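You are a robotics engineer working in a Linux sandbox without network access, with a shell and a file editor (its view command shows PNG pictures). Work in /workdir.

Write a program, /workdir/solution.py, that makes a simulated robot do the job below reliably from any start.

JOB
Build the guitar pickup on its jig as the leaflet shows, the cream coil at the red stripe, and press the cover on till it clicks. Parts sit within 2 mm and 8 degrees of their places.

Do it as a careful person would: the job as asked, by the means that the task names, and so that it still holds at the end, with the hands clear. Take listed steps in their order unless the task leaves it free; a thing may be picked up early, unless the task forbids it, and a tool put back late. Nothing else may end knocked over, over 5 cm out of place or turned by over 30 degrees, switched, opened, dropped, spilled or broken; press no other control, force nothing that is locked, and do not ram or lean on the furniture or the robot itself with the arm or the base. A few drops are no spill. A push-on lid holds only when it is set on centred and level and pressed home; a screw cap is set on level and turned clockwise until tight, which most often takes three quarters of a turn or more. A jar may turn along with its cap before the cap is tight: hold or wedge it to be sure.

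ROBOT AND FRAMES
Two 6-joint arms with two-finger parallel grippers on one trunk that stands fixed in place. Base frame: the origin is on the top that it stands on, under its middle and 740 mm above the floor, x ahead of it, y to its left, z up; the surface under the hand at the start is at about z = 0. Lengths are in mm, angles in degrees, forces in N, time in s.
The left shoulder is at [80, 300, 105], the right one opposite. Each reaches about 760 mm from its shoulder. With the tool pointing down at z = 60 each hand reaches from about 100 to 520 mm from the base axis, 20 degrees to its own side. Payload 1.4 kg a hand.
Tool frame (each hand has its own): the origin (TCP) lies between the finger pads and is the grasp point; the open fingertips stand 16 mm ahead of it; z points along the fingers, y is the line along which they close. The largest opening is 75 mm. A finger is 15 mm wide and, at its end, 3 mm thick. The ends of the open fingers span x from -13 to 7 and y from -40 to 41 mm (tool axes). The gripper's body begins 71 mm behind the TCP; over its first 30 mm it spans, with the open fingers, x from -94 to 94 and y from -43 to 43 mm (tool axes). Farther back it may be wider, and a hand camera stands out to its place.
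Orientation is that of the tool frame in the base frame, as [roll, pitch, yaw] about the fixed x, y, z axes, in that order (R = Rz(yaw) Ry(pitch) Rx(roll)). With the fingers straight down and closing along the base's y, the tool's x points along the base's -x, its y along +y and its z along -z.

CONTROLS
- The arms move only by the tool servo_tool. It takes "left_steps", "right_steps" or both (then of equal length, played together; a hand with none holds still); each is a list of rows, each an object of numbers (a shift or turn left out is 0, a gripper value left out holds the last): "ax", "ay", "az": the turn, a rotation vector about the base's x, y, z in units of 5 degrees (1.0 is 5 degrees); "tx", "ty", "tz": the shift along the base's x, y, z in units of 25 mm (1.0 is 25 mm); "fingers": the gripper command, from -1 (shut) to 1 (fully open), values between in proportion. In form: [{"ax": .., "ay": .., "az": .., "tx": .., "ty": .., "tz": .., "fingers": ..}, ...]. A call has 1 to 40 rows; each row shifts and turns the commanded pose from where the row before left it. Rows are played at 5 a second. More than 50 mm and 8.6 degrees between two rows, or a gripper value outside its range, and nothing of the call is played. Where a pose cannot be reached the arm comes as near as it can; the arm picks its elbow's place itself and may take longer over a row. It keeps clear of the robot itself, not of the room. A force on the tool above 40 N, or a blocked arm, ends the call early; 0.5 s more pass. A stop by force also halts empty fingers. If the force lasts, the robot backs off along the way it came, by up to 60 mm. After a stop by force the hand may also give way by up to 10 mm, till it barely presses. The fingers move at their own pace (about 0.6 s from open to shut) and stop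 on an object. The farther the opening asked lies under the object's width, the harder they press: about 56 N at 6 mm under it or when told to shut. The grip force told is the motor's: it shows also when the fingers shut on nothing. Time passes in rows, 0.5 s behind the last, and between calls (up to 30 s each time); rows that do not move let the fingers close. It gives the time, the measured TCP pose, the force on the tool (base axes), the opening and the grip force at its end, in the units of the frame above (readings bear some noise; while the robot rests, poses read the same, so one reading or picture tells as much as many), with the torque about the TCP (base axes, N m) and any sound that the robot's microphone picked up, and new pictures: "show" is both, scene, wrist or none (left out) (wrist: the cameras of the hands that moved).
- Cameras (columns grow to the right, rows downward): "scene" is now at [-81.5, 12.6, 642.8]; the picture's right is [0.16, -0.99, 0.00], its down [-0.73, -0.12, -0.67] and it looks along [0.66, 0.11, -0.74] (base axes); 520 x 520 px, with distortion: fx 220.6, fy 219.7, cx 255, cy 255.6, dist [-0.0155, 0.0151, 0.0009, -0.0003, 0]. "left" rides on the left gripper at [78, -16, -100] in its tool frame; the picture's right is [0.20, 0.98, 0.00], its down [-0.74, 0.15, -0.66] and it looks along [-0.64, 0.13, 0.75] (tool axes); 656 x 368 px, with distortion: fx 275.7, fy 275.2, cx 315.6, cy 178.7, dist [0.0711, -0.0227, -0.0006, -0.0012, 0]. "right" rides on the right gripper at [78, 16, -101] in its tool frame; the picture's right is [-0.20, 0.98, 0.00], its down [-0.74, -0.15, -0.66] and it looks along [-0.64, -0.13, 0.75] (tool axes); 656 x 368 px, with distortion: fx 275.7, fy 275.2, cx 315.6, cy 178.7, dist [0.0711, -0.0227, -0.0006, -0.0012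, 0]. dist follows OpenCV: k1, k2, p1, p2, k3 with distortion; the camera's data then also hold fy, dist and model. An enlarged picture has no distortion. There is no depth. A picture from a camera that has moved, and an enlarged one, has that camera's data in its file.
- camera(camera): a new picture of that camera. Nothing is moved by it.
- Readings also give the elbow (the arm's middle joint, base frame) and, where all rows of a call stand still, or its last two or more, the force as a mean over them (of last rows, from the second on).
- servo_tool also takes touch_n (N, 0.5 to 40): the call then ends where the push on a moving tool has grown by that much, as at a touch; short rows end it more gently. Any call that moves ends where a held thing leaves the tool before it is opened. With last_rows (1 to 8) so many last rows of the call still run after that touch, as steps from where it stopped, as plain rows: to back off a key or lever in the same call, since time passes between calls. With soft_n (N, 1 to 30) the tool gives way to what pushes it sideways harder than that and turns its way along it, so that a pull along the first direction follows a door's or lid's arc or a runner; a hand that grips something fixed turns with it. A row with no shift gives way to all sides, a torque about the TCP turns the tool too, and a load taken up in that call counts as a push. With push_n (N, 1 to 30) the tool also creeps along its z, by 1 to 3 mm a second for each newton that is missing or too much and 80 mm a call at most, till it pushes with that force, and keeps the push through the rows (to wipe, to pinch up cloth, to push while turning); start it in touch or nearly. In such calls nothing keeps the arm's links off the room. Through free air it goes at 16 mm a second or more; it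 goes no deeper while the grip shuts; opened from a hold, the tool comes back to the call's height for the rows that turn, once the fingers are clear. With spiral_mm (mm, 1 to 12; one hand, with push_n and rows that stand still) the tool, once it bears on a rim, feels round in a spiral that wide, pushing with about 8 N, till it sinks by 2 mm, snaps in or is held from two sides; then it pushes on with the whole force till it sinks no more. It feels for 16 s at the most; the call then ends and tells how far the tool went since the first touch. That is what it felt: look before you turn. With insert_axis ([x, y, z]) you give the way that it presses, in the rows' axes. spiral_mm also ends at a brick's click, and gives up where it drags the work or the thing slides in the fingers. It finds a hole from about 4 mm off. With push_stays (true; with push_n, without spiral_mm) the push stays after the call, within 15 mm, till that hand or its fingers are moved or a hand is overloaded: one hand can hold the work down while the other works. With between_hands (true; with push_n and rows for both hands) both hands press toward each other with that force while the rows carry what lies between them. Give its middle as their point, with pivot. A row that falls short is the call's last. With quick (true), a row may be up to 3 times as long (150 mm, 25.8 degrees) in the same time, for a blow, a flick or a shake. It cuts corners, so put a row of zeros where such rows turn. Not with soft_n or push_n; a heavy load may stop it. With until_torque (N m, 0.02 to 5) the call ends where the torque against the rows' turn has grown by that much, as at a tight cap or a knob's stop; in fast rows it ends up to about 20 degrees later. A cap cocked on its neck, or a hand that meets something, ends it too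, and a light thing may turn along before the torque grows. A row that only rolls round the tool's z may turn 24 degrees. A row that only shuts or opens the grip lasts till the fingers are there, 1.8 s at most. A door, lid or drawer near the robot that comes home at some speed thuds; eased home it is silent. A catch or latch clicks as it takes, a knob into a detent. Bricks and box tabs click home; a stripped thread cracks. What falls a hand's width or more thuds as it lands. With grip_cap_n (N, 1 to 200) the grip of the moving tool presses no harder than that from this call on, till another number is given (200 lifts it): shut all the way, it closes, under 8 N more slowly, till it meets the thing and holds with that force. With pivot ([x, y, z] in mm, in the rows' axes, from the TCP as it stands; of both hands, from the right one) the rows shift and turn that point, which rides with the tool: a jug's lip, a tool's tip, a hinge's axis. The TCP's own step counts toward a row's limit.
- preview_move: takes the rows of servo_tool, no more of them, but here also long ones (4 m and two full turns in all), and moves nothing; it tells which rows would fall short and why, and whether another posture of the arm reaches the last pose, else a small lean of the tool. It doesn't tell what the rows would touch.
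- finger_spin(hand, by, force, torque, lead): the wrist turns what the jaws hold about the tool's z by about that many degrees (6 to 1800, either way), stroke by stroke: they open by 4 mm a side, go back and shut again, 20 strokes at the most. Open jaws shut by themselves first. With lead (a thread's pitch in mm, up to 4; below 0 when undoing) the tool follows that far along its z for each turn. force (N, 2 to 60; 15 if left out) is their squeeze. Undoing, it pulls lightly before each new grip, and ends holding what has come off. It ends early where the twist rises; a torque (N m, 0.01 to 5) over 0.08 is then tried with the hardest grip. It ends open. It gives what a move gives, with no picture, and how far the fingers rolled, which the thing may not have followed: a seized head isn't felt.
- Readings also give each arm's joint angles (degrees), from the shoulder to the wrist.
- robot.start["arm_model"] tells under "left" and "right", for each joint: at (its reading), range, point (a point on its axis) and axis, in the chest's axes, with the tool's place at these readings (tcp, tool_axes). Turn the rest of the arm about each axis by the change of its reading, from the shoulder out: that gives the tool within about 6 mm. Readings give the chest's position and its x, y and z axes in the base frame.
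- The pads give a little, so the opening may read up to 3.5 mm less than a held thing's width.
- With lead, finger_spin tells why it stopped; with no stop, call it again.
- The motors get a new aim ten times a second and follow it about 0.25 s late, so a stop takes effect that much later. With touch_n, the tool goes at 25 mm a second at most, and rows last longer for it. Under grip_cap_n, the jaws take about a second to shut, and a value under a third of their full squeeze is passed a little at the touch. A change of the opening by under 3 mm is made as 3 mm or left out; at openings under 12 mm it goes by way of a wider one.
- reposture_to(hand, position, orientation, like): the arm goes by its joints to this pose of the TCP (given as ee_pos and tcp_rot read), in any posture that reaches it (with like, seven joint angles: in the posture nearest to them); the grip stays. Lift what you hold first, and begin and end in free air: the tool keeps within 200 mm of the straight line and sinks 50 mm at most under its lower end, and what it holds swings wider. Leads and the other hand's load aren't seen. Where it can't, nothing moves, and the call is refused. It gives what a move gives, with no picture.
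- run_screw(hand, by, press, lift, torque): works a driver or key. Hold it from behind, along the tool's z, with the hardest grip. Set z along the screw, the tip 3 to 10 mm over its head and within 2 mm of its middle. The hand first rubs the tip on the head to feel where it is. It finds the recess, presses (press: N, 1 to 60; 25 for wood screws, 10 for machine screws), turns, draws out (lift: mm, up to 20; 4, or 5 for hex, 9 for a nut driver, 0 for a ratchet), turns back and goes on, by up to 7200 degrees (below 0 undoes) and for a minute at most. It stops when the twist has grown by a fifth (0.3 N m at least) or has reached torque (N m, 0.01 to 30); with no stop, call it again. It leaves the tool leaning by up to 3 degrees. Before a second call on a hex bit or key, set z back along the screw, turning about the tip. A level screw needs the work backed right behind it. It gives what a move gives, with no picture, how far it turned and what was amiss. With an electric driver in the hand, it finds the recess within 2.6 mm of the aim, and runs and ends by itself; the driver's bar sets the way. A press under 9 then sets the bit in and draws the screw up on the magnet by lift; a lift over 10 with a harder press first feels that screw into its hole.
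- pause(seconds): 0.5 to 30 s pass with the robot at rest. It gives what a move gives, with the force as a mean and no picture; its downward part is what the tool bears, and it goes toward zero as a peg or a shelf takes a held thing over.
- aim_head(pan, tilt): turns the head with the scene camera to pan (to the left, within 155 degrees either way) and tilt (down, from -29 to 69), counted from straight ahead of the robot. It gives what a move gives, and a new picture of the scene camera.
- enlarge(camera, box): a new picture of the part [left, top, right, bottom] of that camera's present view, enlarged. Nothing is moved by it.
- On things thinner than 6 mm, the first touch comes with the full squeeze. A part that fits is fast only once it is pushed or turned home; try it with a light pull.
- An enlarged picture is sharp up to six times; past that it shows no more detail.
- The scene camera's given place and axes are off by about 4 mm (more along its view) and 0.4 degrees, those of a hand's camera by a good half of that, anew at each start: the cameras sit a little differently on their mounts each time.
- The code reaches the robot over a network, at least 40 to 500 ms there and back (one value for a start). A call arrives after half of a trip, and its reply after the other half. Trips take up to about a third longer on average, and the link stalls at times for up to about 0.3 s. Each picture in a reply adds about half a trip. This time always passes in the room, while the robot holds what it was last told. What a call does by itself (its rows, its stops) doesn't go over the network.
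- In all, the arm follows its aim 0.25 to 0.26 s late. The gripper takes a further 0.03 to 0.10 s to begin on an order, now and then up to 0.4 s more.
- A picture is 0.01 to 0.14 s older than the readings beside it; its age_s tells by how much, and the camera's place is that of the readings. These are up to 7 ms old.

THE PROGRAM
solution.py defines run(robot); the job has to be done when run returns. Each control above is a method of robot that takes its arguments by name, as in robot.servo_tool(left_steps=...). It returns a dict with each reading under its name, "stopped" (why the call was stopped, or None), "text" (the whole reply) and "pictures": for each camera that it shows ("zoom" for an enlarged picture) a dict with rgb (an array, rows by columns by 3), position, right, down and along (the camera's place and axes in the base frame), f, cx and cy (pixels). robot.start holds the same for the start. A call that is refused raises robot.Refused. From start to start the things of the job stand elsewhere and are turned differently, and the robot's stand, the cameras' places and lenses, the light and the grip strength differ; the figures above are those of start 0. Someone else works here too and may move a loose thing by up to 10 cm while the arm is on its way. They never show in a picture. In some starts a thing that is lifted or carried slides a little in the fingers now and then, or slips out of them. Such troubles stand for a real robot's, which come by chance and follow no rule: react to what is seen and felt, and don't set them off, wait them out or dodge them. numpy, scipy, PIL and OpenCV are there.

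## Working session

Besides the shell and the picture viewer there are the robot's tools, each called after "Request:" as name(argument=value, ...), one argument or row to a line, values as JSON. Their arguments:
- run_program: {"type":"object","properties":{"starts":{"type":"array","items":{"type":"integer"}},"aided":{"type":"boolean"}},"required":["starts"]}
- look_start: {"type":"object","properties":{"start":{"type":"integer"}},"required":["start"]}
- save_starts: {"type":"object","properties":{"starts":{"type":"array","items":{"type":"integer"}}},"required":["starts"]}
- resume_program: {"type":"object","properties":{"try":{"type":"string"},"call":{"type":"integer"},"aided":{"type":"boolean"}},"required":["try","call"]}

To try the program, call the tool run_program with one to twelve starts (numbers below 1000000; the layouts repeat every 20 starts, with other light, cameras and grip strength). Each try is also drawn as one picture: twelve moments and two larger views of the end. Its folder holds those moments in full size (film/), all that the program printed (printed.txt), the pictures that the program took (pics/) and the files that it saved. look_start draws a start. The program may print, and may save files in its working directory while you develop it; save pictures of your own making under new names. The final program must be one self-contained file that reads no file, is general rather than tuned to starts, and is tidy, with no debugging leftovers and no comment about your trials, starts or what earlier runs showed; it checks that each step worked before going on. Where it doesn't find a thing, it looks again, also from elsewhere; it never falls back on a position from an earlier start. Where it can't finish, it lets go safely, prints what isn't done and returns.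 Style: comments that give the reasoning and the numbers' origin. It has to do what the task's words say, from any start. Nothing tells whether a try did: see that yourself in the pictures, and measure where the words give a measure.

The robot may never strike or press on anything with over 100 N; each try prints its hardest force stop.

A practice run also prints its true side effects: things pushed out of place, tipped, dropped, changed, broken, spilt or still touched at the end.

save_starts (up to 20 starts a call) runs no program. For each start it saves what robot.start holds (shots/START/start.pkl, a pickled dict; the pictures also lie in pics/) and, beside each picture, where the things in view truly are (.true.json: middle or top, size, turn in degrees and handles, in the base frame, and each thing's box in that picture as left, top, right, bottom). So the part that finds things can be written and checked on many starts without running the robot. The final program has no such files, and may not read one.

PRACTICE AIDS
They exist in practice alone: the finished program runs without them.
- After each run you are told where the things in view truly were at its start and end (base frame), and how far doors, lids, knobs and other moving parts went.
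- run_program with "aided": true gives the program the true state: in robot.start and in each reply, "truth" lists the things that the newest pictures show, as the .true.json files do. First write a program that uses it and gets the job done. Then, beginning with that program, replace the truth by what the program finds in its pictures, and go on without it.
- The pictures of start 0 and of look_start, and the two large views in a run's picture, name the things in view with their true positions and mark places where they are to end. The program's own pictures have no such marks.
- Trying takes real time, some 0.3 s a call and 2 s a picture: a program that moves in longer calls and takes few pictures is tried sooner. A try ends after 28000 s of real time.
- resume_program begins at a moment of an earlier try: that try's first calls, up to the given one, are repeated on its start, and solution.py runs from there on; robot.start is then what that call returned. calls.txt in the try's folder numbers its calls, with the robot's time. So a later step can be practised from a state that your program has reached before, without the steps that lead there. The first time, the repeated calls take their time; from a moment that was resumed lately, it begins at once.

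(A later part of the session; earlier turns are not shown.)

Request:
run_program(
  starts=[6,11,16,19],
  aided=true,
)

```text
start 6: the program ran to its end; ended at 98 s after 63 calls; force stops 0; side effects: none; picture: runs/029_start6/film.png
truly, at the start (base frame, mm): pickup baseplate middle [350.0, 125.0, 29.0], turned -90.0 degrees; bar magnet middle [350.0, 40.0, 23.0], turned -90.0 degrees; maple spacer middle [300.0, 40.0, 23.0], turned -90.0 degrees; maple spacer middle [255.0, 40.0, 23.0], turned -90.0 degrees; cream coil bobbin middle [204.0, 115.0, 6.0], turned -72.0 degrees; black coil bobbin middle [297.0, 125.0, 18.0], turned -90.0 degrees; silver pole piece middle [397.0, -365.0, 9.0], turned 5.0 degrees; silver pole piece middle [394.0, -233.0, 9.0], turned -163.0 degrees; silver pole piece middle [378.0, -264.0, 21.0], turned -61.0 degrees; silver pole piece middle [364.0, -220.0, 2.0], turned 0.0 degrees; gold pole piece middle [322.0, -424.0, 9.0], turned 62.0 degrees; gold pole piece middle [345.0, -381.0, 21.0], turned -141.0 degrees; open pickup cover middle [334.0, -314.0, 22.0], turned 76.0 degrees; red mini plug middle [374.0, 282.0, 5.0], turned 90.0 degrees; red mini plug middle [374.0, 318.0, 5.0], turned 90.0 degrees; red mini plug middle [374.0, 248.0, 5.0], turned 90.0 degrees
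truly, at the end (base frame, mm): pickup baseplate middle [350.0, 125.0, 29.0], turned -90.0 degrees; bar magnet middle [350.0, 40.0, 23.0], turned -90.0 degrees; maple spacer middle [300.0, 40.0, 23.0], turned -90.0 degrees; maple spacer middle [255.0, 40.0, 23.0], turned -90.0 degrees; cream coil bobbin middle [204.0, 115.0, 6.0], turned -72.0 degrees; black coil bobbin middle [297.0, 125.0, 18.0], turned -90.0 degrees; silver pole piece middle [221.0, -260.0, 21.0], turned -113.0 degrees; silver pole piece middle [394.0, -233.0, 9.0], turned -163.0 degrees; silver pole piece middle [378.0, -264.0, 21.0], turned -61.0 degrees; silver pole piece middle [364.0, -220.0, 2.0], turned 0.0 degrees; silver pole piece middle [309.0, -400.0, 21.0], turned 13.0 degrees; gold pole piece middle [270.0, -223.0, 9.0], turned -147.0 degrees; gold pole piece middle [322.0, -424.0, 9.0], turned 62.0 degrees; gold pole piece middle [225.0, -391.0, 21.0], turned -163.0 degrees; gold pole piece middle [227.0, -313.0, 21.0], turned 71.0 degrees; gold pole piece middle [323.0, -220.0, 2.0], turned -1.0 degrees

start 11: the program ran to its end; ended at 133 s after 76 calls; force stops 0; side effects: none; picture: runs/029_start11/film.png
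truly, at the start (base frame, mm): pickup baseplate middle [353.0, 223.0, 29.0], turned -83.0 degrees; bar magnet middle [363.0, 139.0, 23.0], turned -83.0 degrees; maple spacer middle [313.0, 133.0, 23.0], turned -83.0 degrees; maple spacer middle [269.0, 128.0, 23.0], turned -83.0 degrees; cream coil bobbin middle [257.0, 276.0, 15.0], turned 106.0 degrees; black coil bobbin middle [302.0, 279.0, 16.0], turned 98.0 degrees; silver pole piece middle [393.0, -189.0, 9.0], turned -73.0 degrees; silver pole piece middle [363.0, -329.0, 9.0], turned -38.0 degrees; gold pole piece middle [400.0, -287.0, 2.0], turned -90.0 degrees; gold pole piece middle [400.0, -263.0, 2.0], turned -90.0 degrees; open pickup cover middle [353.0, -225.0, 22.0], turned -90.0 degrees; red mini plug middle [374.0, 312.0, 5.0], turned 90.0 degrees; red mini plug middle [374.0, 348.0, 5.0], turned 90.0 degrees; red harness lead middle [449.0, 330.0, 2.0]; blue mini plug middle [374.0, -352.0, 5.0], turned 90.0 degrees; red mini plug middle [374.0, 382.0, 5.0], turned 90.0 degrees
truly, at the end (base frame, mm): pickup baseplate middle [353.0, 223.0, 29.0], turned -83.0 degrees; bar magnet middle [363.0, 139.0, 23.0], turned -83.0 degrees; maple spacer middle [313.0, 133.0, 23.0], turned -83.0 degrees; maple spacer middle [269.0, 128.0, 23.0], turned -83.0 degrees; cream coil bobbin middle [257.0, 276.0, 15.0], turned 106.0 degrees; black coil bobbin middle [302.0, 279.0, 16.0], turned 98.0 degrees; silver pole piece middle [337.0, -281.0, 21.0], turned 114.0 degrees; silver pole piece middle [207.0, -198.0, 9.0], turned 107.0 degrees; silver pole piece middle [393.0, -189.0, 9.0], turned -73.0 degrees; silver pole piece middle [312.0, -151.0, 21.0], turned 106.0 degrees; silver pole piece middle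 [363.0, -329.0, 9.0], turned -38.0 degrees; silver pole piece middle [286.0, -330.0, 2.0], turned -4.0 degrees; gold pole piece middle [342.0, -161.0, 21.0], turned -126.0 degrees; gold pole piece middle [310.0, -169.0, 21.0], turned -178.0 degrees; gold pole piece middle [199.0, -252.0, 2.0], turned 104.0 degrees; gold pole piece middle [221.0, -281.0, 21.0], turned -102.0 degrees

start 16: the program ran to its end; ended at 96 s after 52 calls; force stops 0; side effects: none; picture: runs/029_start16/film.png
truly, at the start (base frame, mm): pickup baseplate middle [312.0, 172.0, 29.0], turned -94.0 degrees; bar magnet middle [306.0, 87.0, 23.0], turned -94.0 degrees; maple spacer middle [256.0, 91.0, 23.0], turned -94.0 degrees; maple spacer middle [211.0, 95.0, 23.0], turned -94.0 degrees; cream coil bobbin middle [218.0, 179.0, 18.0], turned -94.0 degrees; black coil bobbin middle [167.0, 193.0, 9.0], turned -79.0 degrees; open pickup cover middle [330.0, -369.0, 21.0], turned 133.0 degrees; red harness lead middle [399.0, 280.0, 2.0]; red harness lead middle [399.0, 350.0, 2.0]; red mini plug middle [324.0, 298.0, 5.0], turned 90.0 degrees; red mini plug middle [324.0, 262.0, 5.0], turned 90.0 degrees; red mini plug middle [324.0, 332.0, 5.0], turned 90.0 degrees; red mini plug middle [324.0, 368.0, 5.0], turned 90.0 degrees; red harness lead middle [399.0, 420.0, 2.0]; red mini plug middle [324.0, 402.0, 5.0], turned 90.0 degrees; blue harness lead middle [399.0, -420.0, 2.0]
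truly, at the end (base frame, mm): pickup baseplate middle [312.0, 172.0, 29.0], turned -94.0 degrees; bar magnet middle [306.0, 87.0, 23.0], turned -94.0 degrees; maple spacer middle [256.0, 91.0, 23.0], turned -94.0 degrees; maple spacer middle [211.0, 95.0, 23.0], turned -94.0 degrees; cream coil bobbin middle [218.0, 179.0, 18.0], turned -94.0 degrees; black coil bobbin middle [167.0, 193.0, 9.0], turned -79.0 degrees; silver pole piece middle [249.0, -171.0, 2.0], turned -180.0 degrees; silver pole piece middle [268.0, -367.0, 21.0], turned 103.0 degrees; silver pole piece middle [298.0, -276.0, 21.0], turned 28.0 degrees; silver pole piece middle [304.0, -170.0, 2.0], turned -179.0 degrees; silver pole piece middle [258.0, -240.0, 21.0], turned -72.0 degrees; silver pole piece middle [239.0, -210.0, 21.0], turned -45.0 degrees; gold pole piece middle [284.0, -258.0, 21.0], turned 76.0 degrees; gold pole piece middle [333.0, -218.0, 21.0], turned -45.0 degrees; gold pole piece middle [221.0, -172.0, 9.0], turned 171.0 degrees; gold pole piece middle [259.0, -261.0, 21.0], turned -37.0 degrees

start 19: the program ran to its end; ended at 113 s after 58 calls; force stops 0; side effects: none; picture: runs/029_start19/film.png
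truly, at the start (base frame, mm): pickup baseplate middle [350.0, 125.0, 29.0], turned -90.0 degrees; bar magnet middle [350.0, 40.0, 23.0], turned -90.0 degrees; maple spacer middle [300.0, 40.0, 23.0], turned -90.0 degrees; maple spacer middle [255.0, 40.0, 23.0], turned -90.0 degrees; cream coil bobbin middle [224.0, 146.0, 18.0], turned -124.0 degrees; black coil bobbin middle [414.0, 100.0, 9.0], turned -99.0 degrees; silver pole piece middle [377.0, -244.0, 21.0], turned 124.0 degrees; silver pole piece middle [343.0, -313.0, 21.0], turned -139.0 degrees; gold pole piece middle [348.0, -239.0, 21.0], turned 152.0 degrees; gold pole piece middle [379.0, -273.0, 21.0], turned -131.0 degrees; gold pole piece middle [366.0, -304.0, 21.0], turned 21.0 degrees; gold pole piece middle [399.0, -244.0, 9.0], turned 77.0 degrees; open pickup cover middle [352.0, -404.0, 22.0], turned -39.0 degrees; red mini plug middle [374.0, 282.0, 5.0], turned 90.0 degrees; red mini plug middle [374.0, 318.0, 5.0], turned 90.0 degrees; red mini plug middle [374.0, 248.0, 5.0], turned 90.0 degrees
truly, at the end (base frame, mm): pickup baseplate middle [350.0, 125.0, 29.0], turned -90.0 degrees; bar magnet middle [350.0, 40.0, 23.0], turned -90.0 degrees; maple spacer middle [300.0, 40.0, 23.0], turned -90.0 degrees; maple spacer middle [255.0, 40.0, 23.0], turned -90.0 degrees; cream coil bobbin middle [224.0, 146.0, 18.0], turned -124.0 degrees; black coil bobbin middle [414.0, 100.0, 9.0], turned -99.0 degrees; silver pole piece middle [227.0, -328.0, 21.0], turned 134.0 degrees; silver pole piece middle [320.0, -311.0, 21.0], turned 3.0 degrees; silver pole piece middle [343.0, -313.0, 21.0], turned -139.0 degrees; silver pole piece middle [215.0, -404.0, 9.0], turned -145.0 degrees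; gold pole piece middle [231.0, -382.0, 21.0], turned 83.0 degrees; open pickup cover middle [352.0, -404.0, 22.0], turned -39.0 degrees; pole piece board middle [305.0, -325.0, 10.0], turned -90.0 degrees; blue mini plug middle [374.0, -452.0, 5.0], turned 90.0 degrees; blue mini plug middle [374.0, -488.0, 5.0], turned 90.0 degrees; pickup jig middle [300.0, -120.0, 16.0], turned -90.0 degrees
```

```bash
cd /workdir; cat dev/src/a_geom.py dev/src/b_parts.py
```

```text
import itertools
from collections import defaultdict

import cv2
import numpy as np
from scipy.linalg import block_diag
from scipy.spatial.transform import Rotation

EX, EY, EZ = np.eye(3)


# ---------------------------------------------------------------- poses (4 x 4, mm and degrees)

def turn(w):
    """Rotation matrix of a rotation vector given in degrees."""
    return cv2.Rodrigues(np.radians(np.asarray(w, float)))[0]


def turn_of(R):
    return Rotation.from_matrix(R).as_rotvec(degrees=True)


def pose(R=None, p=(0, 0, 0)):
    T = np.eye(4)
    if R is not None:
        T[:3, :3] = R
    T[:3, 3] = p
    return T


def at(x=0.0, y=0.0, z=0.0, yaw=0.0):
    return pose(turn([0, 0, yaw]), (x, y, z))


def inv(T):
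    return pose(T[:3, :3].T, -T[:3, :3].T @ T[:3, 3])


def carry(T, X):
    return np.asarray(X, float) @ T[:3, :3].T + T[:3, 3]


def nudged(T, d):
    """T shifted by d[:3] and turned about its own origin by d[3:], in the parent's axes."""
    return pose(turn(d[3:]) @ T[:3, :3], T[:3, 3] + d[:3])


def offset(A, B):
    """The nudge that takes pose B to pose A."""
    return np.r_[A[:3, 3] - B[:3, 3], turn_of(A[:3, :3] @ B[:3, :3].T)]


def norm(v):
    return np.sqrt(np.square(v).sum(-1))


def cross(a, b):
    return a[..., [1, 2, 0]] * b[..., [2, 0, 1]] - a[..., [2, 0, 1]] * b[..., [1, 2, 0]]


def unit(v):
    v = np.asarray(v, float)
    return v / np.maximum(norm(v)[..., None], 1e-12)


def beside(p, a, b):
    """Distance of a point from the line between a and b."""
    return norm(p - a - np.clip((p - a) @ (b - a) / norm(b - a) ** 2, 0, 1) * (b - a))


def soft(x, none, full):
    return np.clip((x - none) / (full - none), 0, 1)


def angle(u, v):
    return float(np.degrees(np.arccos(np.clip(unit(u) @ unit(v), -1, 1))))


def raised(T, by):
    return pose(T[:3, :3], T[:3, 3] + by * EZ)


def both(R):
    """The rotation R for the shift and the turn of a nudge at once."""
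    return block_diag(R, R)


def yaw_of(T):
    return float(np.degrees(np.arctan2(T[1, 0], T[0, 0])))


# ---------------------------------------------------------------- shapes

def rect(length, width, z, r=0.0, x=0.0, y=0.0, n=5):
    """Level outline of a rectangle with corners of radius r, anticlockwise."""
    out = []
    for k, (sx, sy) in enumerate(((1, 1), (-1, 1), (-1, -1), (1, -1))):
        for a in np.radians(90 * k + (np.linspace(0, 90, n) if r else np.zeros(1))):
            out.append((x + sx * (length / 2 - r) + r * np.cos(a), y + sy * (width / 2 - r) + r * np.sin(a), z))
    return np.array(out)


def circle(r, z, x=0.0, y=0.0, n=20):
    a = np.arange(n) * 2 * np.pi / n
    return np.c_[x + r * np.cos(a), y + r * np.sin(a), np.full(n, z)]


def stadium(length, width, z, n=13):
    a = np.radians(np.linspace(-90, 90, n))
    half = np.c_[(length - width) / 2 + width / 2 * np.cos(a), width / 2 * np.sin(a), np.full(n, z)]
    return np.r_[half, half * [-1, -1, 1]]


class Shape:
    """Convex solids (which hide things and are kept clear of) and points along visible edges.

    An edge point has its place, its direction, the normals of the two faces that meet there, a
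    weight, whether the edge is smooth (it then shows only as part of the outline) and the edge's number.
    A patch is a point on a face with the colour that it has."""

    def __init__(self, step):
        self.step, self.solids, self.balls, self.radius = step, [], np.zeros((0, 4)), 0.0
        self.edges, self.corners, self.patches = np.zeros((0, 15)), np.zeros((0, 3)), np.zeros((0, 4))

    def _edge(self, a, b, n1, n2, weight, smooth):
        length = norm(b - a)
        n = max(1, int(length / self.step + 0.47))
        X = a + (np.arange(n)[:, None] + 0.5) / n * (b - a)
        rest = np.r_[unit(b - a), n1, n2, weight * min(1.0, length / self.step), smooth, len(self.edges)]
        self.edges = np.r_[self.edges, np.c_[X, np.tile(rest, (n, 1))]]

    def body(self, *rings, weight=1.0, solid=True, skip=()):
        """A convex body through level outlines, lowest first; rings in skip show no edge."""
        n = len(rings[0])
        sides = []
        for lo, hi in zip(rings, rings[1:]):
            sides.append(unit(cross(np.roll(hi, -1, 0) - lo, hi - np.roll(lo, -1, 0))))
        faces = [np.tile(-EZ, (n, 1))] + sides + [np.tile(EZ, (n, 1))]
        for k, ring in enumerate(rings if weight else ()):
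            for i in range(n):
                if k not in skip:
                    n1, n2 = faces[k][i], faces[k + 1][i]
                    self._edge(ring[i], ring[(i + 1) % n], n1, n2, weight, n1 @ n2 > 0.9)
                if k and norm(ring[i] - rings[k - 1][i]) > 1.75:
                    n1, n2 = faces[k][i - 1], faces[k][i]
                    self._edge(rings[k - 1][i], ring[i], n1, n2, weight, n1 @ n2 > 0.8)
        V = np.vstack(rings)
        self.corners = np.r_[self.corners, V]
        self.radius = float(norm(self.corners).max())
        if solid:
            A = np.vstack(sides + [-EZ, EZ])
            self.solids.append((A, (A @ V.T).max(1), V))
            self.balls = np.r_[self.balls, [[*(V.max(0) + V.min(0)) / 2, norm(np.ptp(V, axis=0)) / 2]]]
        return self

    def block(self, length, width, z0, z1, x=0.0, y=0.0, **how):
        return self.body(rect(length, width, z0, x=x, y=y), rect(length, width, z1, x=x, y=y), **how)

    def line(self, a, b, normal, weight=1.0):
        self._edge(a, b, normal, normal, weight, False)

    def mark(self, ring, normal=EZ, weight=1.0):
        """A closed line on a face: a hole's rim or a painted patch."""
        for a, b in zip(ring, np.roll(ring, -1, 0)):
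            self.line(a, b, normal, weight)
        return self

    def paint(self, ring, colour):
        """Patches of that colour along a closed line."""
        for a, b in zip(ring, np.roll(ring, -1, 0)):
            X = np.linspace(a, b, int(norm(b - a) / (1.5 * self.step)) + 1, endpoint=False)
            self.patches = np.r_[self.patches, np.c_[X + 0.1 * EZ, np.full(len(X), colour)]]
        return self

    def gap(self, X):
        """Distance of points from the solids, below 0 inside (too small off edges and corners)."""
        return np.min([(X @ A.T - b).max(1) for A, b, _ in self.solids], axis=0)

    def hides(self, eye, X, margin):
        """Which points lie behind a solid, as seen from the eye; the solids are grown by margin."""
        D = X - eye
        hidden = np.zeros(len(X), bool)
        middles = self.balls[:, :3] - eye
        grazed = norm(middles) ** 2 - (unit(D) @ middles.T) ** 2 < (self.balls[:, 3] + 2 + margin) ** 2
        for k in np.flatnonzero(grazed.any(0)):
            A, b, near = *self.solids[k][:2], grazed[:, k] & ~hidden
            rate = D[near] @ A.T
            rate[np.abs(rate) < 1e-9] = 1e-9
            t = (b + margin - A @ eye) / rate
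            hidden[near] = np.where(rate < 0, t, 0).max(1) < np.where(rate > 0, t, 1).min(1).clip(None, 1)
        return hidden


class Body:
    """Something with a pose T. It may ride on a carrier; link is then its pose on that."""

    def __init__(self, link, shape=None, carrier=None):
        self.link, self.shape, self.carrier = link, shape, carrier

    @property
    def T(self):
        return self.link if self.carrier is None else self.carrier.T @ self.link

    @T.setter
    def T(self, T):
        self.link = T if self.carrier is None else inv(self.carrier.T) @ T

    @property
    def p(self):
        return self.T[:3, 3]

    def ride(self, carrier):
        T = self.T
        self.carrier = carrier
        self.T = T

    def corners(self):
        return carry(self.T, self.shape.corners)

    def gap(self, X):
        """Distance of points from the body, as far as it is under 12 mm."""
        gap, near = np.full(len(X), 99.0), np.flatnonzero(norm(X - self.p) < self.shape.radius + 12)
        if len(near):
            gap[near] = self.shape.gap(carry(inv(self.T), X[near]))
        return gap

    def skin(self):
        """Some hundred points on the body's edges and on its solids' upper and lower faces."""
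        E = self.shape.edges
        faces = [V + (V.mean(0) - V) * [k, k, 0] for _, _, V in self.shape.solids[:2] for k in (0.5, 1)]
        return carry(self.T, np.vstack([E[::len(E) // 250 + 1, :3]] + faces))
# ---------------------------------------------------------------- the parts
# All sizes were measured by fitting these models to close pictures taken from several sides.
# x runs along a part's length and z up; the jig's red stripe is on its -y side.

SIGNS = (1, -1)
CORNERS = list(itertools.product(SIGNS, SIGNS))
GREY, WOOD, GREEN, RED = range(8, 12)   # a view's colour maps come after its eight edge maps


def jig_shape():
    s = Shape(2.0)
    s.body(rect(124, 75.4, 0), rect(124, 75.4, 13), rect(122.6, 74, 13.65), skip=(0,), weight=0.4)
    s.block(104, 51.8, 13.65, 21.7)
    s.body(rect(64.6, 29.5, 21.7), rect(64.6, 29.5, 30.7), rect(62.5, 27.4, 32))
    s.mark(rect(90, 8.3, 13.75, y=-31.75), weight=0.5)
    s.paint(rect(85, 3, 13.65, y=-31.75), RED).paint(rect(99, 47, 21.7), WOOD)
    s.paint(rect(112, 55, 13.65, y=2.5)[[0, 1, 2, 1, 0, 3]], GREY)
    for k in SIGNS:
        s.body(*(circle(r, z, 39 * k, n=12) for r, z in ((1.3, 21.7), (1.3, 26), (0.4, 28.1))))
    return s


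def board_shape():
    s = Shape(3.0).block(189, 169, 0, BOARD_TOP, skip=(0,), weight=0.3).mark(rect(180, 160, BOARD_TOP))
    s.paint(rect(174, 154, BOARD_TOP), GREEN).paint(rect(184.5, 164.5, BOARD_TOP), WOOD)
    return s.paint(rect(199, 179, 0), GREY)


def coil_board_shape():
    s = board_shape()
    for length, width, top, x, y in ((54, 20, 27.6, -40, 45), (36, 8, 20, 45, 45),
                                     (30, 8.6, 20, 45, -5), (30, 8.6, 20, 45, -50)):
        s.block(length, width, BOARD_TOP, top, x, y, skip=(0,))
    for y in (-5, -50):   # the spacers' blocks tell which way round the board lies
        s.paint(rect(26, 2, 20, x=45, y=y), WOOD).paint(rect(26, 2, BOARD_TOP, x=-45, y=y), GREEN)
    return s


def pole_board_shape():
    s = board_shape()
    s.body(rect(164, 72, BOARD_TOP, 3.3, y=-35.5), rect(164, 72, 20.1, 3.3, y=-35.5))
    s.paint(rect(158, 66, 20.1, y=-35.5), WOOD).paint(rect(170, 78, BOARD_TOP, y=-35.5), GREEN)
    for x, y in RACK_HOLES:
        s.mark(circle(2.68, 20.1, x, y, 8), weight=3)
    return s


def baseplate_shape():
    """The origin is on the plate's upper face."""
    s = Shape(1.2).block(68, 36.1, -1.2, 0)
    ear = np.array([(32.8, -6), (41, -6), (42.4, -5.4), (43, -4), (43, 4), (42.4, 5.4), (41, 6), (32.8, 6)])

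    def stud(length, width, taper, x, y):
        s.body(rect(length, width, 0, x=x, y=y), rect(length - taper, width - taper, 2.1, x=x, y=y), weight=0.4)

    for k in SIGNS:
        s.block(48, 1.2, 0, 1.9, y=17.45 * k, skip=(0,), weight=0.6)
        s.block(60, 1, -4.9, -1.2, y=17.5 * k, skip=(1,), weight=0.6)
        s.block(1.2, 12, -10.8, -1.2, x=33.4 * k, skip=(1,))
        s.body(*(np.c_[k * ear, np.full(8, z)] for z in (-10.8, -9.6)))
        s.mark(circle(1.65, -9.6, 39 * k, n=12), weight=2)
        stud(2.15, 8.2, 1.3, 30.4 * k, 0)
    for a, b in CORNERS:
        s.body(*(circle(r, z, 20 * a, 9 * b, 12) for r, z in ((1.1, 0), (1.1, 8.7), (0.33, 10.75))), weight=1.5)
        stud(3.7, 5.7, 1.9, 10 * a, 9.4 * b)
        stud(2.35, 3.5, 1.3, 29.5 * a, 14.75 * b)
    return s


def bobbin_shape():
    s = Shape(1.2)
    s.body(stadium(66.7, 17.3, 4.05), stadium(66.7, 17.3, 5.52))
    s.body(stadium(66.7, 17.3, -5.52), stadium(66.7, 17.3, -4.05))
    s.body(stadium(65.5, 16.1, -4.05), stadium(65.5, 16.1, 4.05), weight=0.4)
    for side in SIGNS:
        for x in HOLES:
            s.mark(circle(2.54, 5.52 * side, x, n=14), side * EZ)
        for k in SIGNS:
            s.mark(circle(1.33, 5.52 * side, 20 * k, n=8), side * EZ)
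    return s


def cover_shape():
    """A frame: its outline gives the edges, its four walls and its rim are the solids."""
    h = 9.77
    s = Shape(1.5).body(rect(71, 39, -h, 2.1), rect(71, 39, h, 2.1), solid=False)
    s.mark(rect(63, 32, h, 6, n=7))
    foot = rect(69, 37, -h)
    for a, b in zip(foot, np.roll(foot, -1, 0)):
        s.line(a, b, cross(EZ, unit(b - a)), weight=0.5)
    for k in SIGNS:
        s.block(69, 1, -h, h, y=19 * k, weight=0).block(1, 37, -h, h, x=35 * k, weight=0)
        s.block(69, 3.5, h - 0.8, h, y=17.75 * k, weight=0).block(4, 37, h - 0.8, h, x=33.5 * k, weight=0)
    return s


def pole_shape():
    s = Shape(0.7).body(*(circle(r, z) for r, z in ((1.8, -9), (2.38, -8.38), (2.38, 8.38), (1.8, 9))))
    s.edges[np.abs(s.edges[:, 2]) < 8.3, 12] = 0.55   # its side mirrors what is round it, so its ends show best
    return s


def finger_shape(side):
    """In tool axes with the grip shut: a wedge whose edge is straight on the camera's side."""
    def ring(back, thick):
        far = FINGER_EDGE - 11 - 0.92 * min(back, 36.5)
        return rect(FINGER_EDGE - far, thick - 0.4, TIP - back, x=(FINGER_EDGE + far) / 2, y=side * (thick + 0.4) / 2)
    s = Shape(1.0).body(ring(27.3, 8.15), ring(1, 3.35), ring(0, 2.6), skip=(0, 1))
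    s.body(ring(36.5, 11.7), ring(27.3, 8.15), skip=(0, 1))
    return s.body(ring(87, 28), ring(36.5, 11.7), weight=0)


BOARD_TOP = 12.0
HOLES = 10.0 * (np.arange(6) - 2.5)
RACK_HOLES = list(itertools.product(2.6 * HOLES, (-55.5, -15.5)))
TIP = 16.0            # the fingertips, along the tool's z
FINGER_EDGE = 5.5     # the fingers' straight edge, along the tool's x
FINGERS = [finger_shape(side) for side in SIGNS]
PALM = Shape(1.0).block(100, 190, -110, -66, x=-44, weight=0)   # the gripper's body, as far as it hides things
```

```bash
cd /workdir; cat dev/src/c_view.py
```

```text
# ---------------------------------------------------------------- pictures

class View(Body):
    """A picture without distortion. Its pose is the camera's: x right, y down, z ahead."""

    def __init__(self, picture):
        self.f, self.c = picture["f"], np.array([picture["cx"], picture["cy"]], float)
        rgb = np.ascontiguousarray(picture["rgb"], np.uint8)
        if picture.get("dist") is not None:
            K = np.array([[self.f, 0, self.c[0]], [0, picture["fy"], self.c[1]], [0, 0, 1]])
            square = K.copy()
            square[1, 1] = self.f
            maps = cv2.initUndistortRectifyMap(K, np.asarray(picture["dist"], float), None, square,
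                                               rgb.shape[1::-1], cv2.CV_32FC1)
            rgb = cv2.remap(rgb, *maps, cv2.INTER_CUBIC, borderMode=cv2.BORDER_REPLICATE)
        self.rgb = rgb
        self.size = np.array(rgb.shape[1::-1])
        self.foreign = np.zeros(rgb.shape[:2], np.uint8)   # pixels known to show no part
        self.image = cv2.GaussianBlur(rgb.astype(np.float32), (0, 0), 0.7)
        axes = np.array([picture["right"], picture["down"], picture["along"]], float).T
        self.told = pose(Rotation.from_matrix(axes).as_matrix(), picture["position"])
        super().__init__(self.told)

    def pixel(self, X):
        Y = carry(inv(self.T), X)
        return self.c + self.f * Y[..., :2] / np.maximum(Y[..., 2:], 1.0)

    def ray(self, uv):
        d = (np.asarray(uv, float) - self.c) / self.f
        return np.concatenate([d, np.ones_like(d[..., :1])], -1) @ self.T[:3, :3].T

    def on_level(self, uv, z):
        d = self.ray(uv)
        return self.T[:3, 3] + d * ((z - self.T[2, 3]) / d[..., 2])[..., None]

    def holds(self, uv, border=3):
        return np.all((uv >= border) & (uv < self.size - border), axis=-1)

    def sees(self, X, border=3):
        return self.holds(self.pixel(X), border) & ((X - self.p) @ self.T[:3, 2] > 30)

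    def scale(self, X):
        """Pixels to the millimetre at that place."""
        return self.f / max(1.0, (X - self.T[:3, 3]) @ self.T[:3, 2])

    def shows(self, body):
        """Whether any of the body may lie in the picture."""
        depth = (body.p - self.p) @ self.T[:3, 2]
        r = 1.5 * body.shape.radius
        return depth > -r and (depth < r or self.holds(self.pixel(body.p), -r * self.f / (depth - r / 2)))

    def box(self, X, least):
        """A box of the picture's own shape round these points, at least that wide."""
        uv = np.array([[0, 0], self.size]) if X is None else self.pixel(X).clip(0, self.size)
        share = min(1.0, max(least / self.size[0], *((np.ptp(uv, axis=0) + 8) / self.size)))
        corner = ((uv.min(0) + uv.max(0) - share * self.size) / 2).clip(0, (1 - share) * self.size)
        return [int(v) for v in np.r_[corner, corner + share * self.size]]

    def colours(self, uv, image=None):
        uv = np.asarray(uv, np.float32)
        flat = uv.reshape(-1, 2)
        pad = np.zeros((-len(flat) % 512, 2), np.float32)
        out = cv2.remap(self.image if image is None else image, np.r_[flat, pad].reshape(-1, 512, 2), None,
                        cv2.INTER_LINEAR, borderMode=cv2.BORDER_REPLICATE)
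        return out.reshape(len(flat) + len(pad), -1)[:len(flat)].reshape(uv.shape[:-1] + (-1,))

    def cover(self, bodies, shrink=1):
        """Which pixels these bodies take up."""
        mask = np.zeros(np.round(self.size[::-1] / shrink).astype(int), np.uint8)
        for body in bodies:
            for _, _, corners in body.shape.solids:
                uv = ((self.pixel(carry(body.T, corners)) + 0.5) / shrink - 0.5).clip(-9999, 9999)
                cv2.fillConvexPoly(mask, cv2.convexHull(np.round(uv).astype(np.int32)), 1)
        return mask

    def maps(self, shrink, blind=()):
        """Twelve maps from 0 to 1: how clearly an edge crosses each of eight directions, and the four
        colours. Where the blind bodies hide the view they tell nothing either way."""
        small = cv2.resize(self.image, None, fx=1 / shrink, fy=1 / shrink, interpolation=cv2.INTER_AREA)
        light = cv2.GaussianBlur(small, (0, 0), 1.5).mean(2) + DARK
        gx, gy = (cv2.Sobel(small, cv2.CV_32F, k, 1 - k) / 8 for k in (1, 0))
        xx, xy, yy = (cv2.GaussianBlur((a * b).mean(2), (0, 0), 0.6) / light ** 2
                      for a, b in ((gx, gx), (gx, gy), (gy, gy)))
        out = []
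        for a in np.arange(8) * np.pi / 8:
            across = float(np.cos(2 * a)) * (xx - yy) + float(2 * np.sin(2 * a)) * xy
            out.append(np.maximum(across, 0) / (xx + yy + CLEAR_EDGE ** 2))
        out = np.array(out + colour_shares(small), np.float32)
        out[:, cv2.dilate(self.cover(blind, shrink), np.ones((3, 3))) > 0] = UNSEEN
        return out


def tints(rgb):
    """(redness, yellowness): log ratios of red to green and of green to blue, which shadows leave alone."""
    c = np.log(rgb + 4.0)
    return c[..., 0] - c[..., 1], c[..., 1] - c[..., 2]


def colour_shares(rgb):
    """Grey has the tints (0.08, 0.07), wood (0.3, 0.45), the mats (-0.45, 0.3), the stripe (1.1, 0.15);
    the cameras' casts shift them by 0.06."""
    a, b = tints(rgb)
    green, red = soft(-a, 0.08, 0.25), soft(a - b, 0.3, 0.55)
    wood = soft(b, 0.2, 0.33) * (1 - green) * (1 - red)
    return [1 - wood - green - red, wood, green, red]


UNSEEN = 0.4         # a map's value where it sees nothing: between a miss and a match
DARK = 30.0          # grey levels added to the brightness that contrast is divided by: shadows are grainy
FAINT_EDGE = 0.008   # contrast per pixel that the grain alone seldom reaches
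CLEAR_EDGE = 0.025   # contrast per pixel from which an edge counts in full


def seen_rows(view, body, screens=(), most=500, border=3):
    """The rows of the body's edge points that the view can show; screens are (body, margin) of what
    may stand in the way."""
    shape, T, E = body.shape, body.T, body.shape.edges
    eye = carry(inv(T), view.p)
    ray = unit(eye - E[:, :3])
    a, b = (ray * E[:, 6:9]).sum(1), (ray * E[:, 9:12]).sum(1)
    rows = np.flatnonzero(np.where(E[:, 13] > 0, a * b < 0, np.maximum(a, b) > 0.1))
    X = carry(T, E[rows, :3])
    rows = rows[view.sees(X, border)]
    if len(rows) > most:
        rows = rows[np.linspace(0, len(rows) - 1, most).astype(int)]
    rows = rows[~shape.hides(eye, E[rows, :3], -0.08)]
    X = carry(T, E[rows, :3])
    keep = ~hidden(view, X, [screen for screen in screens if screen[0] is not body])
    return rows[keep]


def hidden(view, X, screens):
    out = np.zeros(len(X), bool)
    for body, margin in screens if len(X) else ():
        back = inv(body.T)
        out |= body.shape.hides(carry(back, view.p), carry(back, X), margin)
    return out


def projected(view, body, rows):
    """Pixels of these edge points, and their edges' normals in the picture."""
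    T, E = body.T, body.shape.edges[rows]
    X = carry(T, E[:, :3])
    uv = view.pixel(X)
    return uv, unit(view.pixel(X + 0.2 * E[:, 3:6] @ T[:3, :3].T) - uv)[:, ::-1] * [1, -1]


def seen_edges(view, body, screens=(), most=500):
    rows = seen_rows(view, body, screens, most)
    return rows, *projected(view, body, rows)


def edges_near(view, uv, normal, reach):
    """The three best edges within reach pixels along each normal: (distances, clearness 0 to 1)."""
    s = np.arange(-np.ceil(reach) - 2, np.ceil(reach) + 2.1)
    side = normal[:, ::-1] * [1, -1]
    P = uv[:, None, None] + s[None, :, None, None] * normal[:, None, None] \
        + np.array([-1.3, 0, 1.3])[None, None, :, None] * side[:, None, None]
    line = view.colours(P).mean(2)
    slope = norm(line[:, 2:] - line[:, :-2]) / (2 * 3 ** 0.5)
    lo, mid, hi = slope[:, :-2], slope[:, 1:-1], slope[:, 2:]
    contrast = mid / (line[:, 2:-2].mean(2) + DARK)
    clear = np.where((mid >= lo) & (mid > hi) & (contrast > FAINT_EDGE),
                     contrast ** 2 / (contrast ** 2 + CLEAR_EDGE ** 2), 0)
    where = s[2:-2] + 0.5 * (lo - hi) / np.minimum(lo - 2 * mid + hi, -1e-6)
    best = np.argsort(-clear * np.exp(-0.5 * (s[2:-2] / reach) ** 2), axis=1)[:, :3]
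    return np.take_along_axis(where, best, 1), np.take_along_axis(clear, best, 1)


def seen_patches(view, body, screens, border=3):
    P = body.shape.patches
    X = carry(body.T, P[:, :3])
    keep = view.sees(X, border)
    keep[keep] = ~hidden(view, X[keep], [(body, -0.08)] + [screen for screen in screens if screen[0] is not body])
    return X[keep], P[keep, 3].astype(int)


def way_of(normal):
    """The edge map that shows edges with these normals."""
    return np.round(np.arctan2(normal[:, 1], normal[:, 0]) / (np.pi / 8)).astype(int) % 8


def template(view, bodies, screens, most=150, border=3):
    """What the bodies should look like: (points, the map that each should be high in, weights)."""
    parts = [(np.zeros((0, 3)), np.zeros(0, int), np.zeros(0))]
    for body in bodies:
        rows = seen_rows(view, body, screens, most, border)
        way = way_of(projected(view, body, rows)[1])
        parts.append((carry(body.T, body.shape.edges[rows, :3]), way, body.shape.edges[rows, 12]))
        X, colour = seen_patches(view, body, screens, border)
        parts.append((X, colour, np.ones(len(X))))
    return [np.concatenate(part) for part in zip(*parts)]


def shift_scores(maps, uv, which, weight, reach, shrink):
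    """How well (0 to 1) a template fits the maps at each shift up to reach pixels."""
    r = int(np.ceil(reach / shrink))
    total = np.zeros((2 * r + 1, 2 * r + 1), np.float32)
    for k, (u, v), w in zip(which, np.round((uv + 0.5) / shrink - 0.5).astype(int), weight.tolist()):
        patch = maps[k, max(v - r, 0):max(v + r + 1, 0), max(u - r, 0):max(u + r + 1, 0)]
        total[max(r - v, 0):, max(r - u, 0):][:patch.shape[0], :patch.shape[1]] += w * (patch - UNSEEN)
    return UNSEEN + total / max(weight.sum(), 1e-6)


def peaks(scores, most, least=0.0):
    """(score, column, row) of the highest local maxima."""
    v, u = np.nonzero((scores >= cv2.dilate(scores, np.ones((5, 5)))) & (scores > least))
    return [(float(scores[v[k], u[k]]), u[k], v[k]) for k in np.argsort(-scores[v, u])[:most]]


def spread(shift, tilt, yaw=None, height=None):
    """Covariance of a nudge from its standard deviations."""
    return np.diag(np.square([shift, shift, shift if height is None else height,
                              tilt, tilt, tilt if yaw is None else yaw])).astype(float)


class Fit:
    """Fits the poses of the free bodies to the pictures' edges by Gauss-Newton, and moves them there.

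    free gives each body's covariance about the pose that it has in priors, or else has now; it may
    hold a view's carrier. sights are (view, body, screens), and reaches the search widths in pixels,
    one for each round. share and count then tell, for each body, what part of its visible edge the
    pictures confirm and how much is visible; cov has the free bodies' new covariances."""

    def __init__(self, free, sights, reaches=(6, 4, 2.5, 2), priors=None):
        self.share, self.count, self.cov = defaultdict(float), defaultdict(float), dict(free)
        self.slot = {body: slice(6 * k, 6 * k + 6) for k, body in enumerate(free)}
        priors = {body: body.T for body in free} | (priors or {})
        stiff = block_diag(*(np.linalg.inv(cov) for cov in free.values()))
        if not sights:
            return
        for k, reach in enumerate(reaches):
            if k % 3 == 0:
                seen = [seen_rows(*sight) for sight in sights]
            terms = [self._terms(view, body, rows, reach) for (view, body, _), rows in zip(sights, seen)]
            slope, where, clear, weight, shared = (np.concatenate(part) for part in zip(*terms))
            if not len(slope):
                return
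            first = np.flatnonzero(shared)
            away = np.concatenate([offset(body.T, priors[body]) for body in free])
            d = np.zeros(len(away))
            for width in (0.7 * reach, 0.5 * reach, 0.35 * reach, 0.35 * reach):
                miss = where - (slope @ d)[:, None]
                liking = clear / (1 + (miss / max(width, 0.6)) ** 2) ** 2
                pick = liking.argmax(1)[:, None]
                miss, liking = (np.take_along_axis(x, pick, 1)[:, 0] for x in (miss, liking))
                w = weight * liking / max(1.2, width) ** 2
                # The points of one straight edge share an error, which more points do not average out.
                A = np.c_[slope, miss]
                sums = np.add.reduceat(A * w[:, None], first)
                N = (A.T * w) @ A - (sums.T / (np.add.reduceat(w, first) + shared[first] ** -2)) @ sums
                H = N[:-1, :-1] + stiff
                d += np.linalg.solve(H, N[:-1, -1] - stiff @ (away + d))
            for body, slot in self.slot.items():
                body.T = nudged(body.T, d[slot])
        cov = np.linalg.inv(H)
        self.cov = {body: cov[slot, slot] for body, slot in self.slot.items()}
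        for (_, body, _), (slope, where, clear, weight, _) in zip(sights, terms):
            hit = np.minimum(1, 2 * clear) * np.exp(-0.5 * ((where - (slope @ d)[:, None]) / 0.8) ** 2)
            self.share[body] += weight @ hit.max(1)
            self.count[body] += weight.sum()
        for body, count in self.count.items():
            self.share[body] /= max(count, 1.0)

    def _terms(self, view, body, rows, reach):
        """Per edge point: how the nudges move it across its edge, the edges near it, its weight and,
        at each edge's first point, the edge's own error in pixels (0.08 mm, more for a vague edge)."""
        slope, E = np.zeros((len(rows), 6 * len(self.slot))), body.shape.edges[rows]
        if not len(rows):
            return slope, np.zeros((0, 3)), np.zeros((0, 3)), np.zeros(0), np.zeros(0)
        uv, normal = projected(view, body, rows)
        X = carry(body.T, E[:, :3])
        Y = carry(inv(view.T), X)
        g = np.c_[normal, -(normal * Y[:, :2]).sum(1) / Y[:, 2]] * (view.f / Y[:, 2:]) @ view.T[:3, :3].T
        for mover, sign in ((body, 1), (view, -1), (view.carrier, -1)):
            if mover in self.slot:
                slope[:, self.slot[mover]] = sign * np.c_[g, np.radians(cross(X - mover.p, g))]
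        shared = np.hypot(0.2, 0.08 / E[:, 12].clip(0.25, 1) * view.f / Y[:, 2]) * (np.diff(E[:, 14], prepend=-1) != 0)
        return slope, *edges_near(view, uv, normal, reach), E[:, 12], shared


def guesses(view, mover, cov, bodies, screens):
    """Poses of the mover, within cov of the present one, at which the bodies roughly fit the picture.

    A crowd of poses improves by differential evolution, on finer and finer maps."""
    prior, sign, root = mover.T, 1 if mover in bodies else -1, np.linalg.cholesky(cov)
    # What rides with the camera stays in place in the picture, and so is masked there.
    blind = [body for body, _ in screens if view.carrier is body.carrier is not None and body not in bodies]
    screens = [screen for screen in screens if screen[0] not in blind]
    rng = np.random.default_rng(0)
    crowd = np.zeros((1, 6))

    def pixels(Z, X):
        d, back = sign * Z @ root.T, view.T[:3, :3].T
        R = back @ Rotation.from_rotvec(d[:, 3:], degrees=True).as_matrix()
        shift = ((d[:, :3] + prior[:3, 3] - view.p) @ back.T) if sign > 0 else \
            (R @ d[:, :3, None])[..., 0] + back @ (prior[:3, 3] - view.p)
        Y = R.astype(np.float32) @ (X - prior[:3, 3]).T.astype(np.float32) + shift[..., None].astype(np.float32)
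        return Y[:, :2] * (view.f / np.maximum(Y[:, 2:], 10)) + view.c[:, None].astype(np.float32)

    X = template(view, bodies, screens, 20)[0]
    reach = 2.5 * np.median(pixels(rng.normal(0, 1.3, (40, 6)), X).std(0).max(0)) if len(X) > 5 else 0
    if reach < 5:
        return [prior]
    X, which, weight = template(view, bodies, screens, 150, -0.6 * min(reach, 60))
    some = rng.permutation(len(X))[:400]
    X, which, weight = X[some], which[some], (weight[some] / weight[some].sum()).astype(np.float32)
    for shrink in [k for k in (8, 4) if k < reach / 3] + [2]:
        maps = np.pad(view.maps(shrink, blind), ((0, 0), (1, 1), (1, 1)), constant_values=UNSEEN)

        def score(Z):
            u, v = ((pixels(Z, X) + 0.5) / shrink + 1).astype(np.int32).transpose(1, 0, 2)
            found = maps[which, v.clip(0, maps.shape[1] - 1), u.clip(0, maps.shape[2] - 1)]
            return found @ weight - 0.002 * np.square(Z).sum(1)

        crowd = np.r_[crowd[:70], rng.normal(0, 1, (1200, 6)) * rng.uniform(0.5, 1.6, (1200, 1))]
        value = score(crowd)
        order = np.argsort(-value)[:120]
        crowd, value = crowd[order], value[order]
        for _ in range(10):
            a, b, c = rng.integers(len(crowd), size=(3, len(crowd)))
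            leaders = crowd[np.argsort(-value)[a // 4]]
            step = rng.uniform(0.2, 0.8, (len(crowd), 1))
            new = crowd + step * (crowd[b] - crowd[c] + (leaders - crowd) * (a % 2)[:, None])
            new_value = score(new)
            crowd, value = np.where((new_value > value)[:, None], new, crowd), np.maximum(new_value, value)
    order = np.argsort(-value)[:40]
    uv, out = pixels(crowd[order], X), []
    for k in range(len(order)):
        if value[order[k]] > value.max() - 0.05 and all(np.abs(uv[k] - uv[j]).mean() > 3 for j in out):
            out.append(k)
    return [nudged(prior, root @ crowd[order[k]]) for k in out[:3]] + [prior] * (sign > 0)


def agreement(view, bodies, screens, fit):
    """How much (0 to 1) of the fitted bodies' edges and colours the picture confirms."""
    hits, count = sum(fit.share[b] * fit.count[b] for b in bodies), sum(fit.count[b] for b in bodies)
    for body in bodies:
        X, colour = seen_patches(view, body, screens)
        if len(X):
            hits += np.array(colour_shares(view.colours(view.pixel(X))))[colour - GREY, np.arange(len(X))].sum()
            count += len(X)
    return hits / max(count, 10)


def seek(view, mover, cov, bodies, screens, others=None):
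    """Like Fit for one view, but from as far off as cov allows.

    The mover is the camera, its carrier or the one body; others are further free bodies."""
    priors, sights = {mover: mover.T}, [(view, body, screens) for body in bodies]
    starts, tried = guesses(view, mover, cov, bodies, screens), []
    for mover.T in starts if len(starts) > 1 else ():
        fit = Fit({mover: cov}, sights, (9, 6, 4, 2.5), priors)
        tried.append((agreement(view, bodies, screens, fit), mover.T))
    mover.T = max(tried, key=lambda t: t[0])[1] if tried else starts[0]
    return Fit({mover: cov} | (others or {}), sights, (4, 2.5, 2) if tried else (8, 5, 3.5, 2.5, 2, 2), priors)
```

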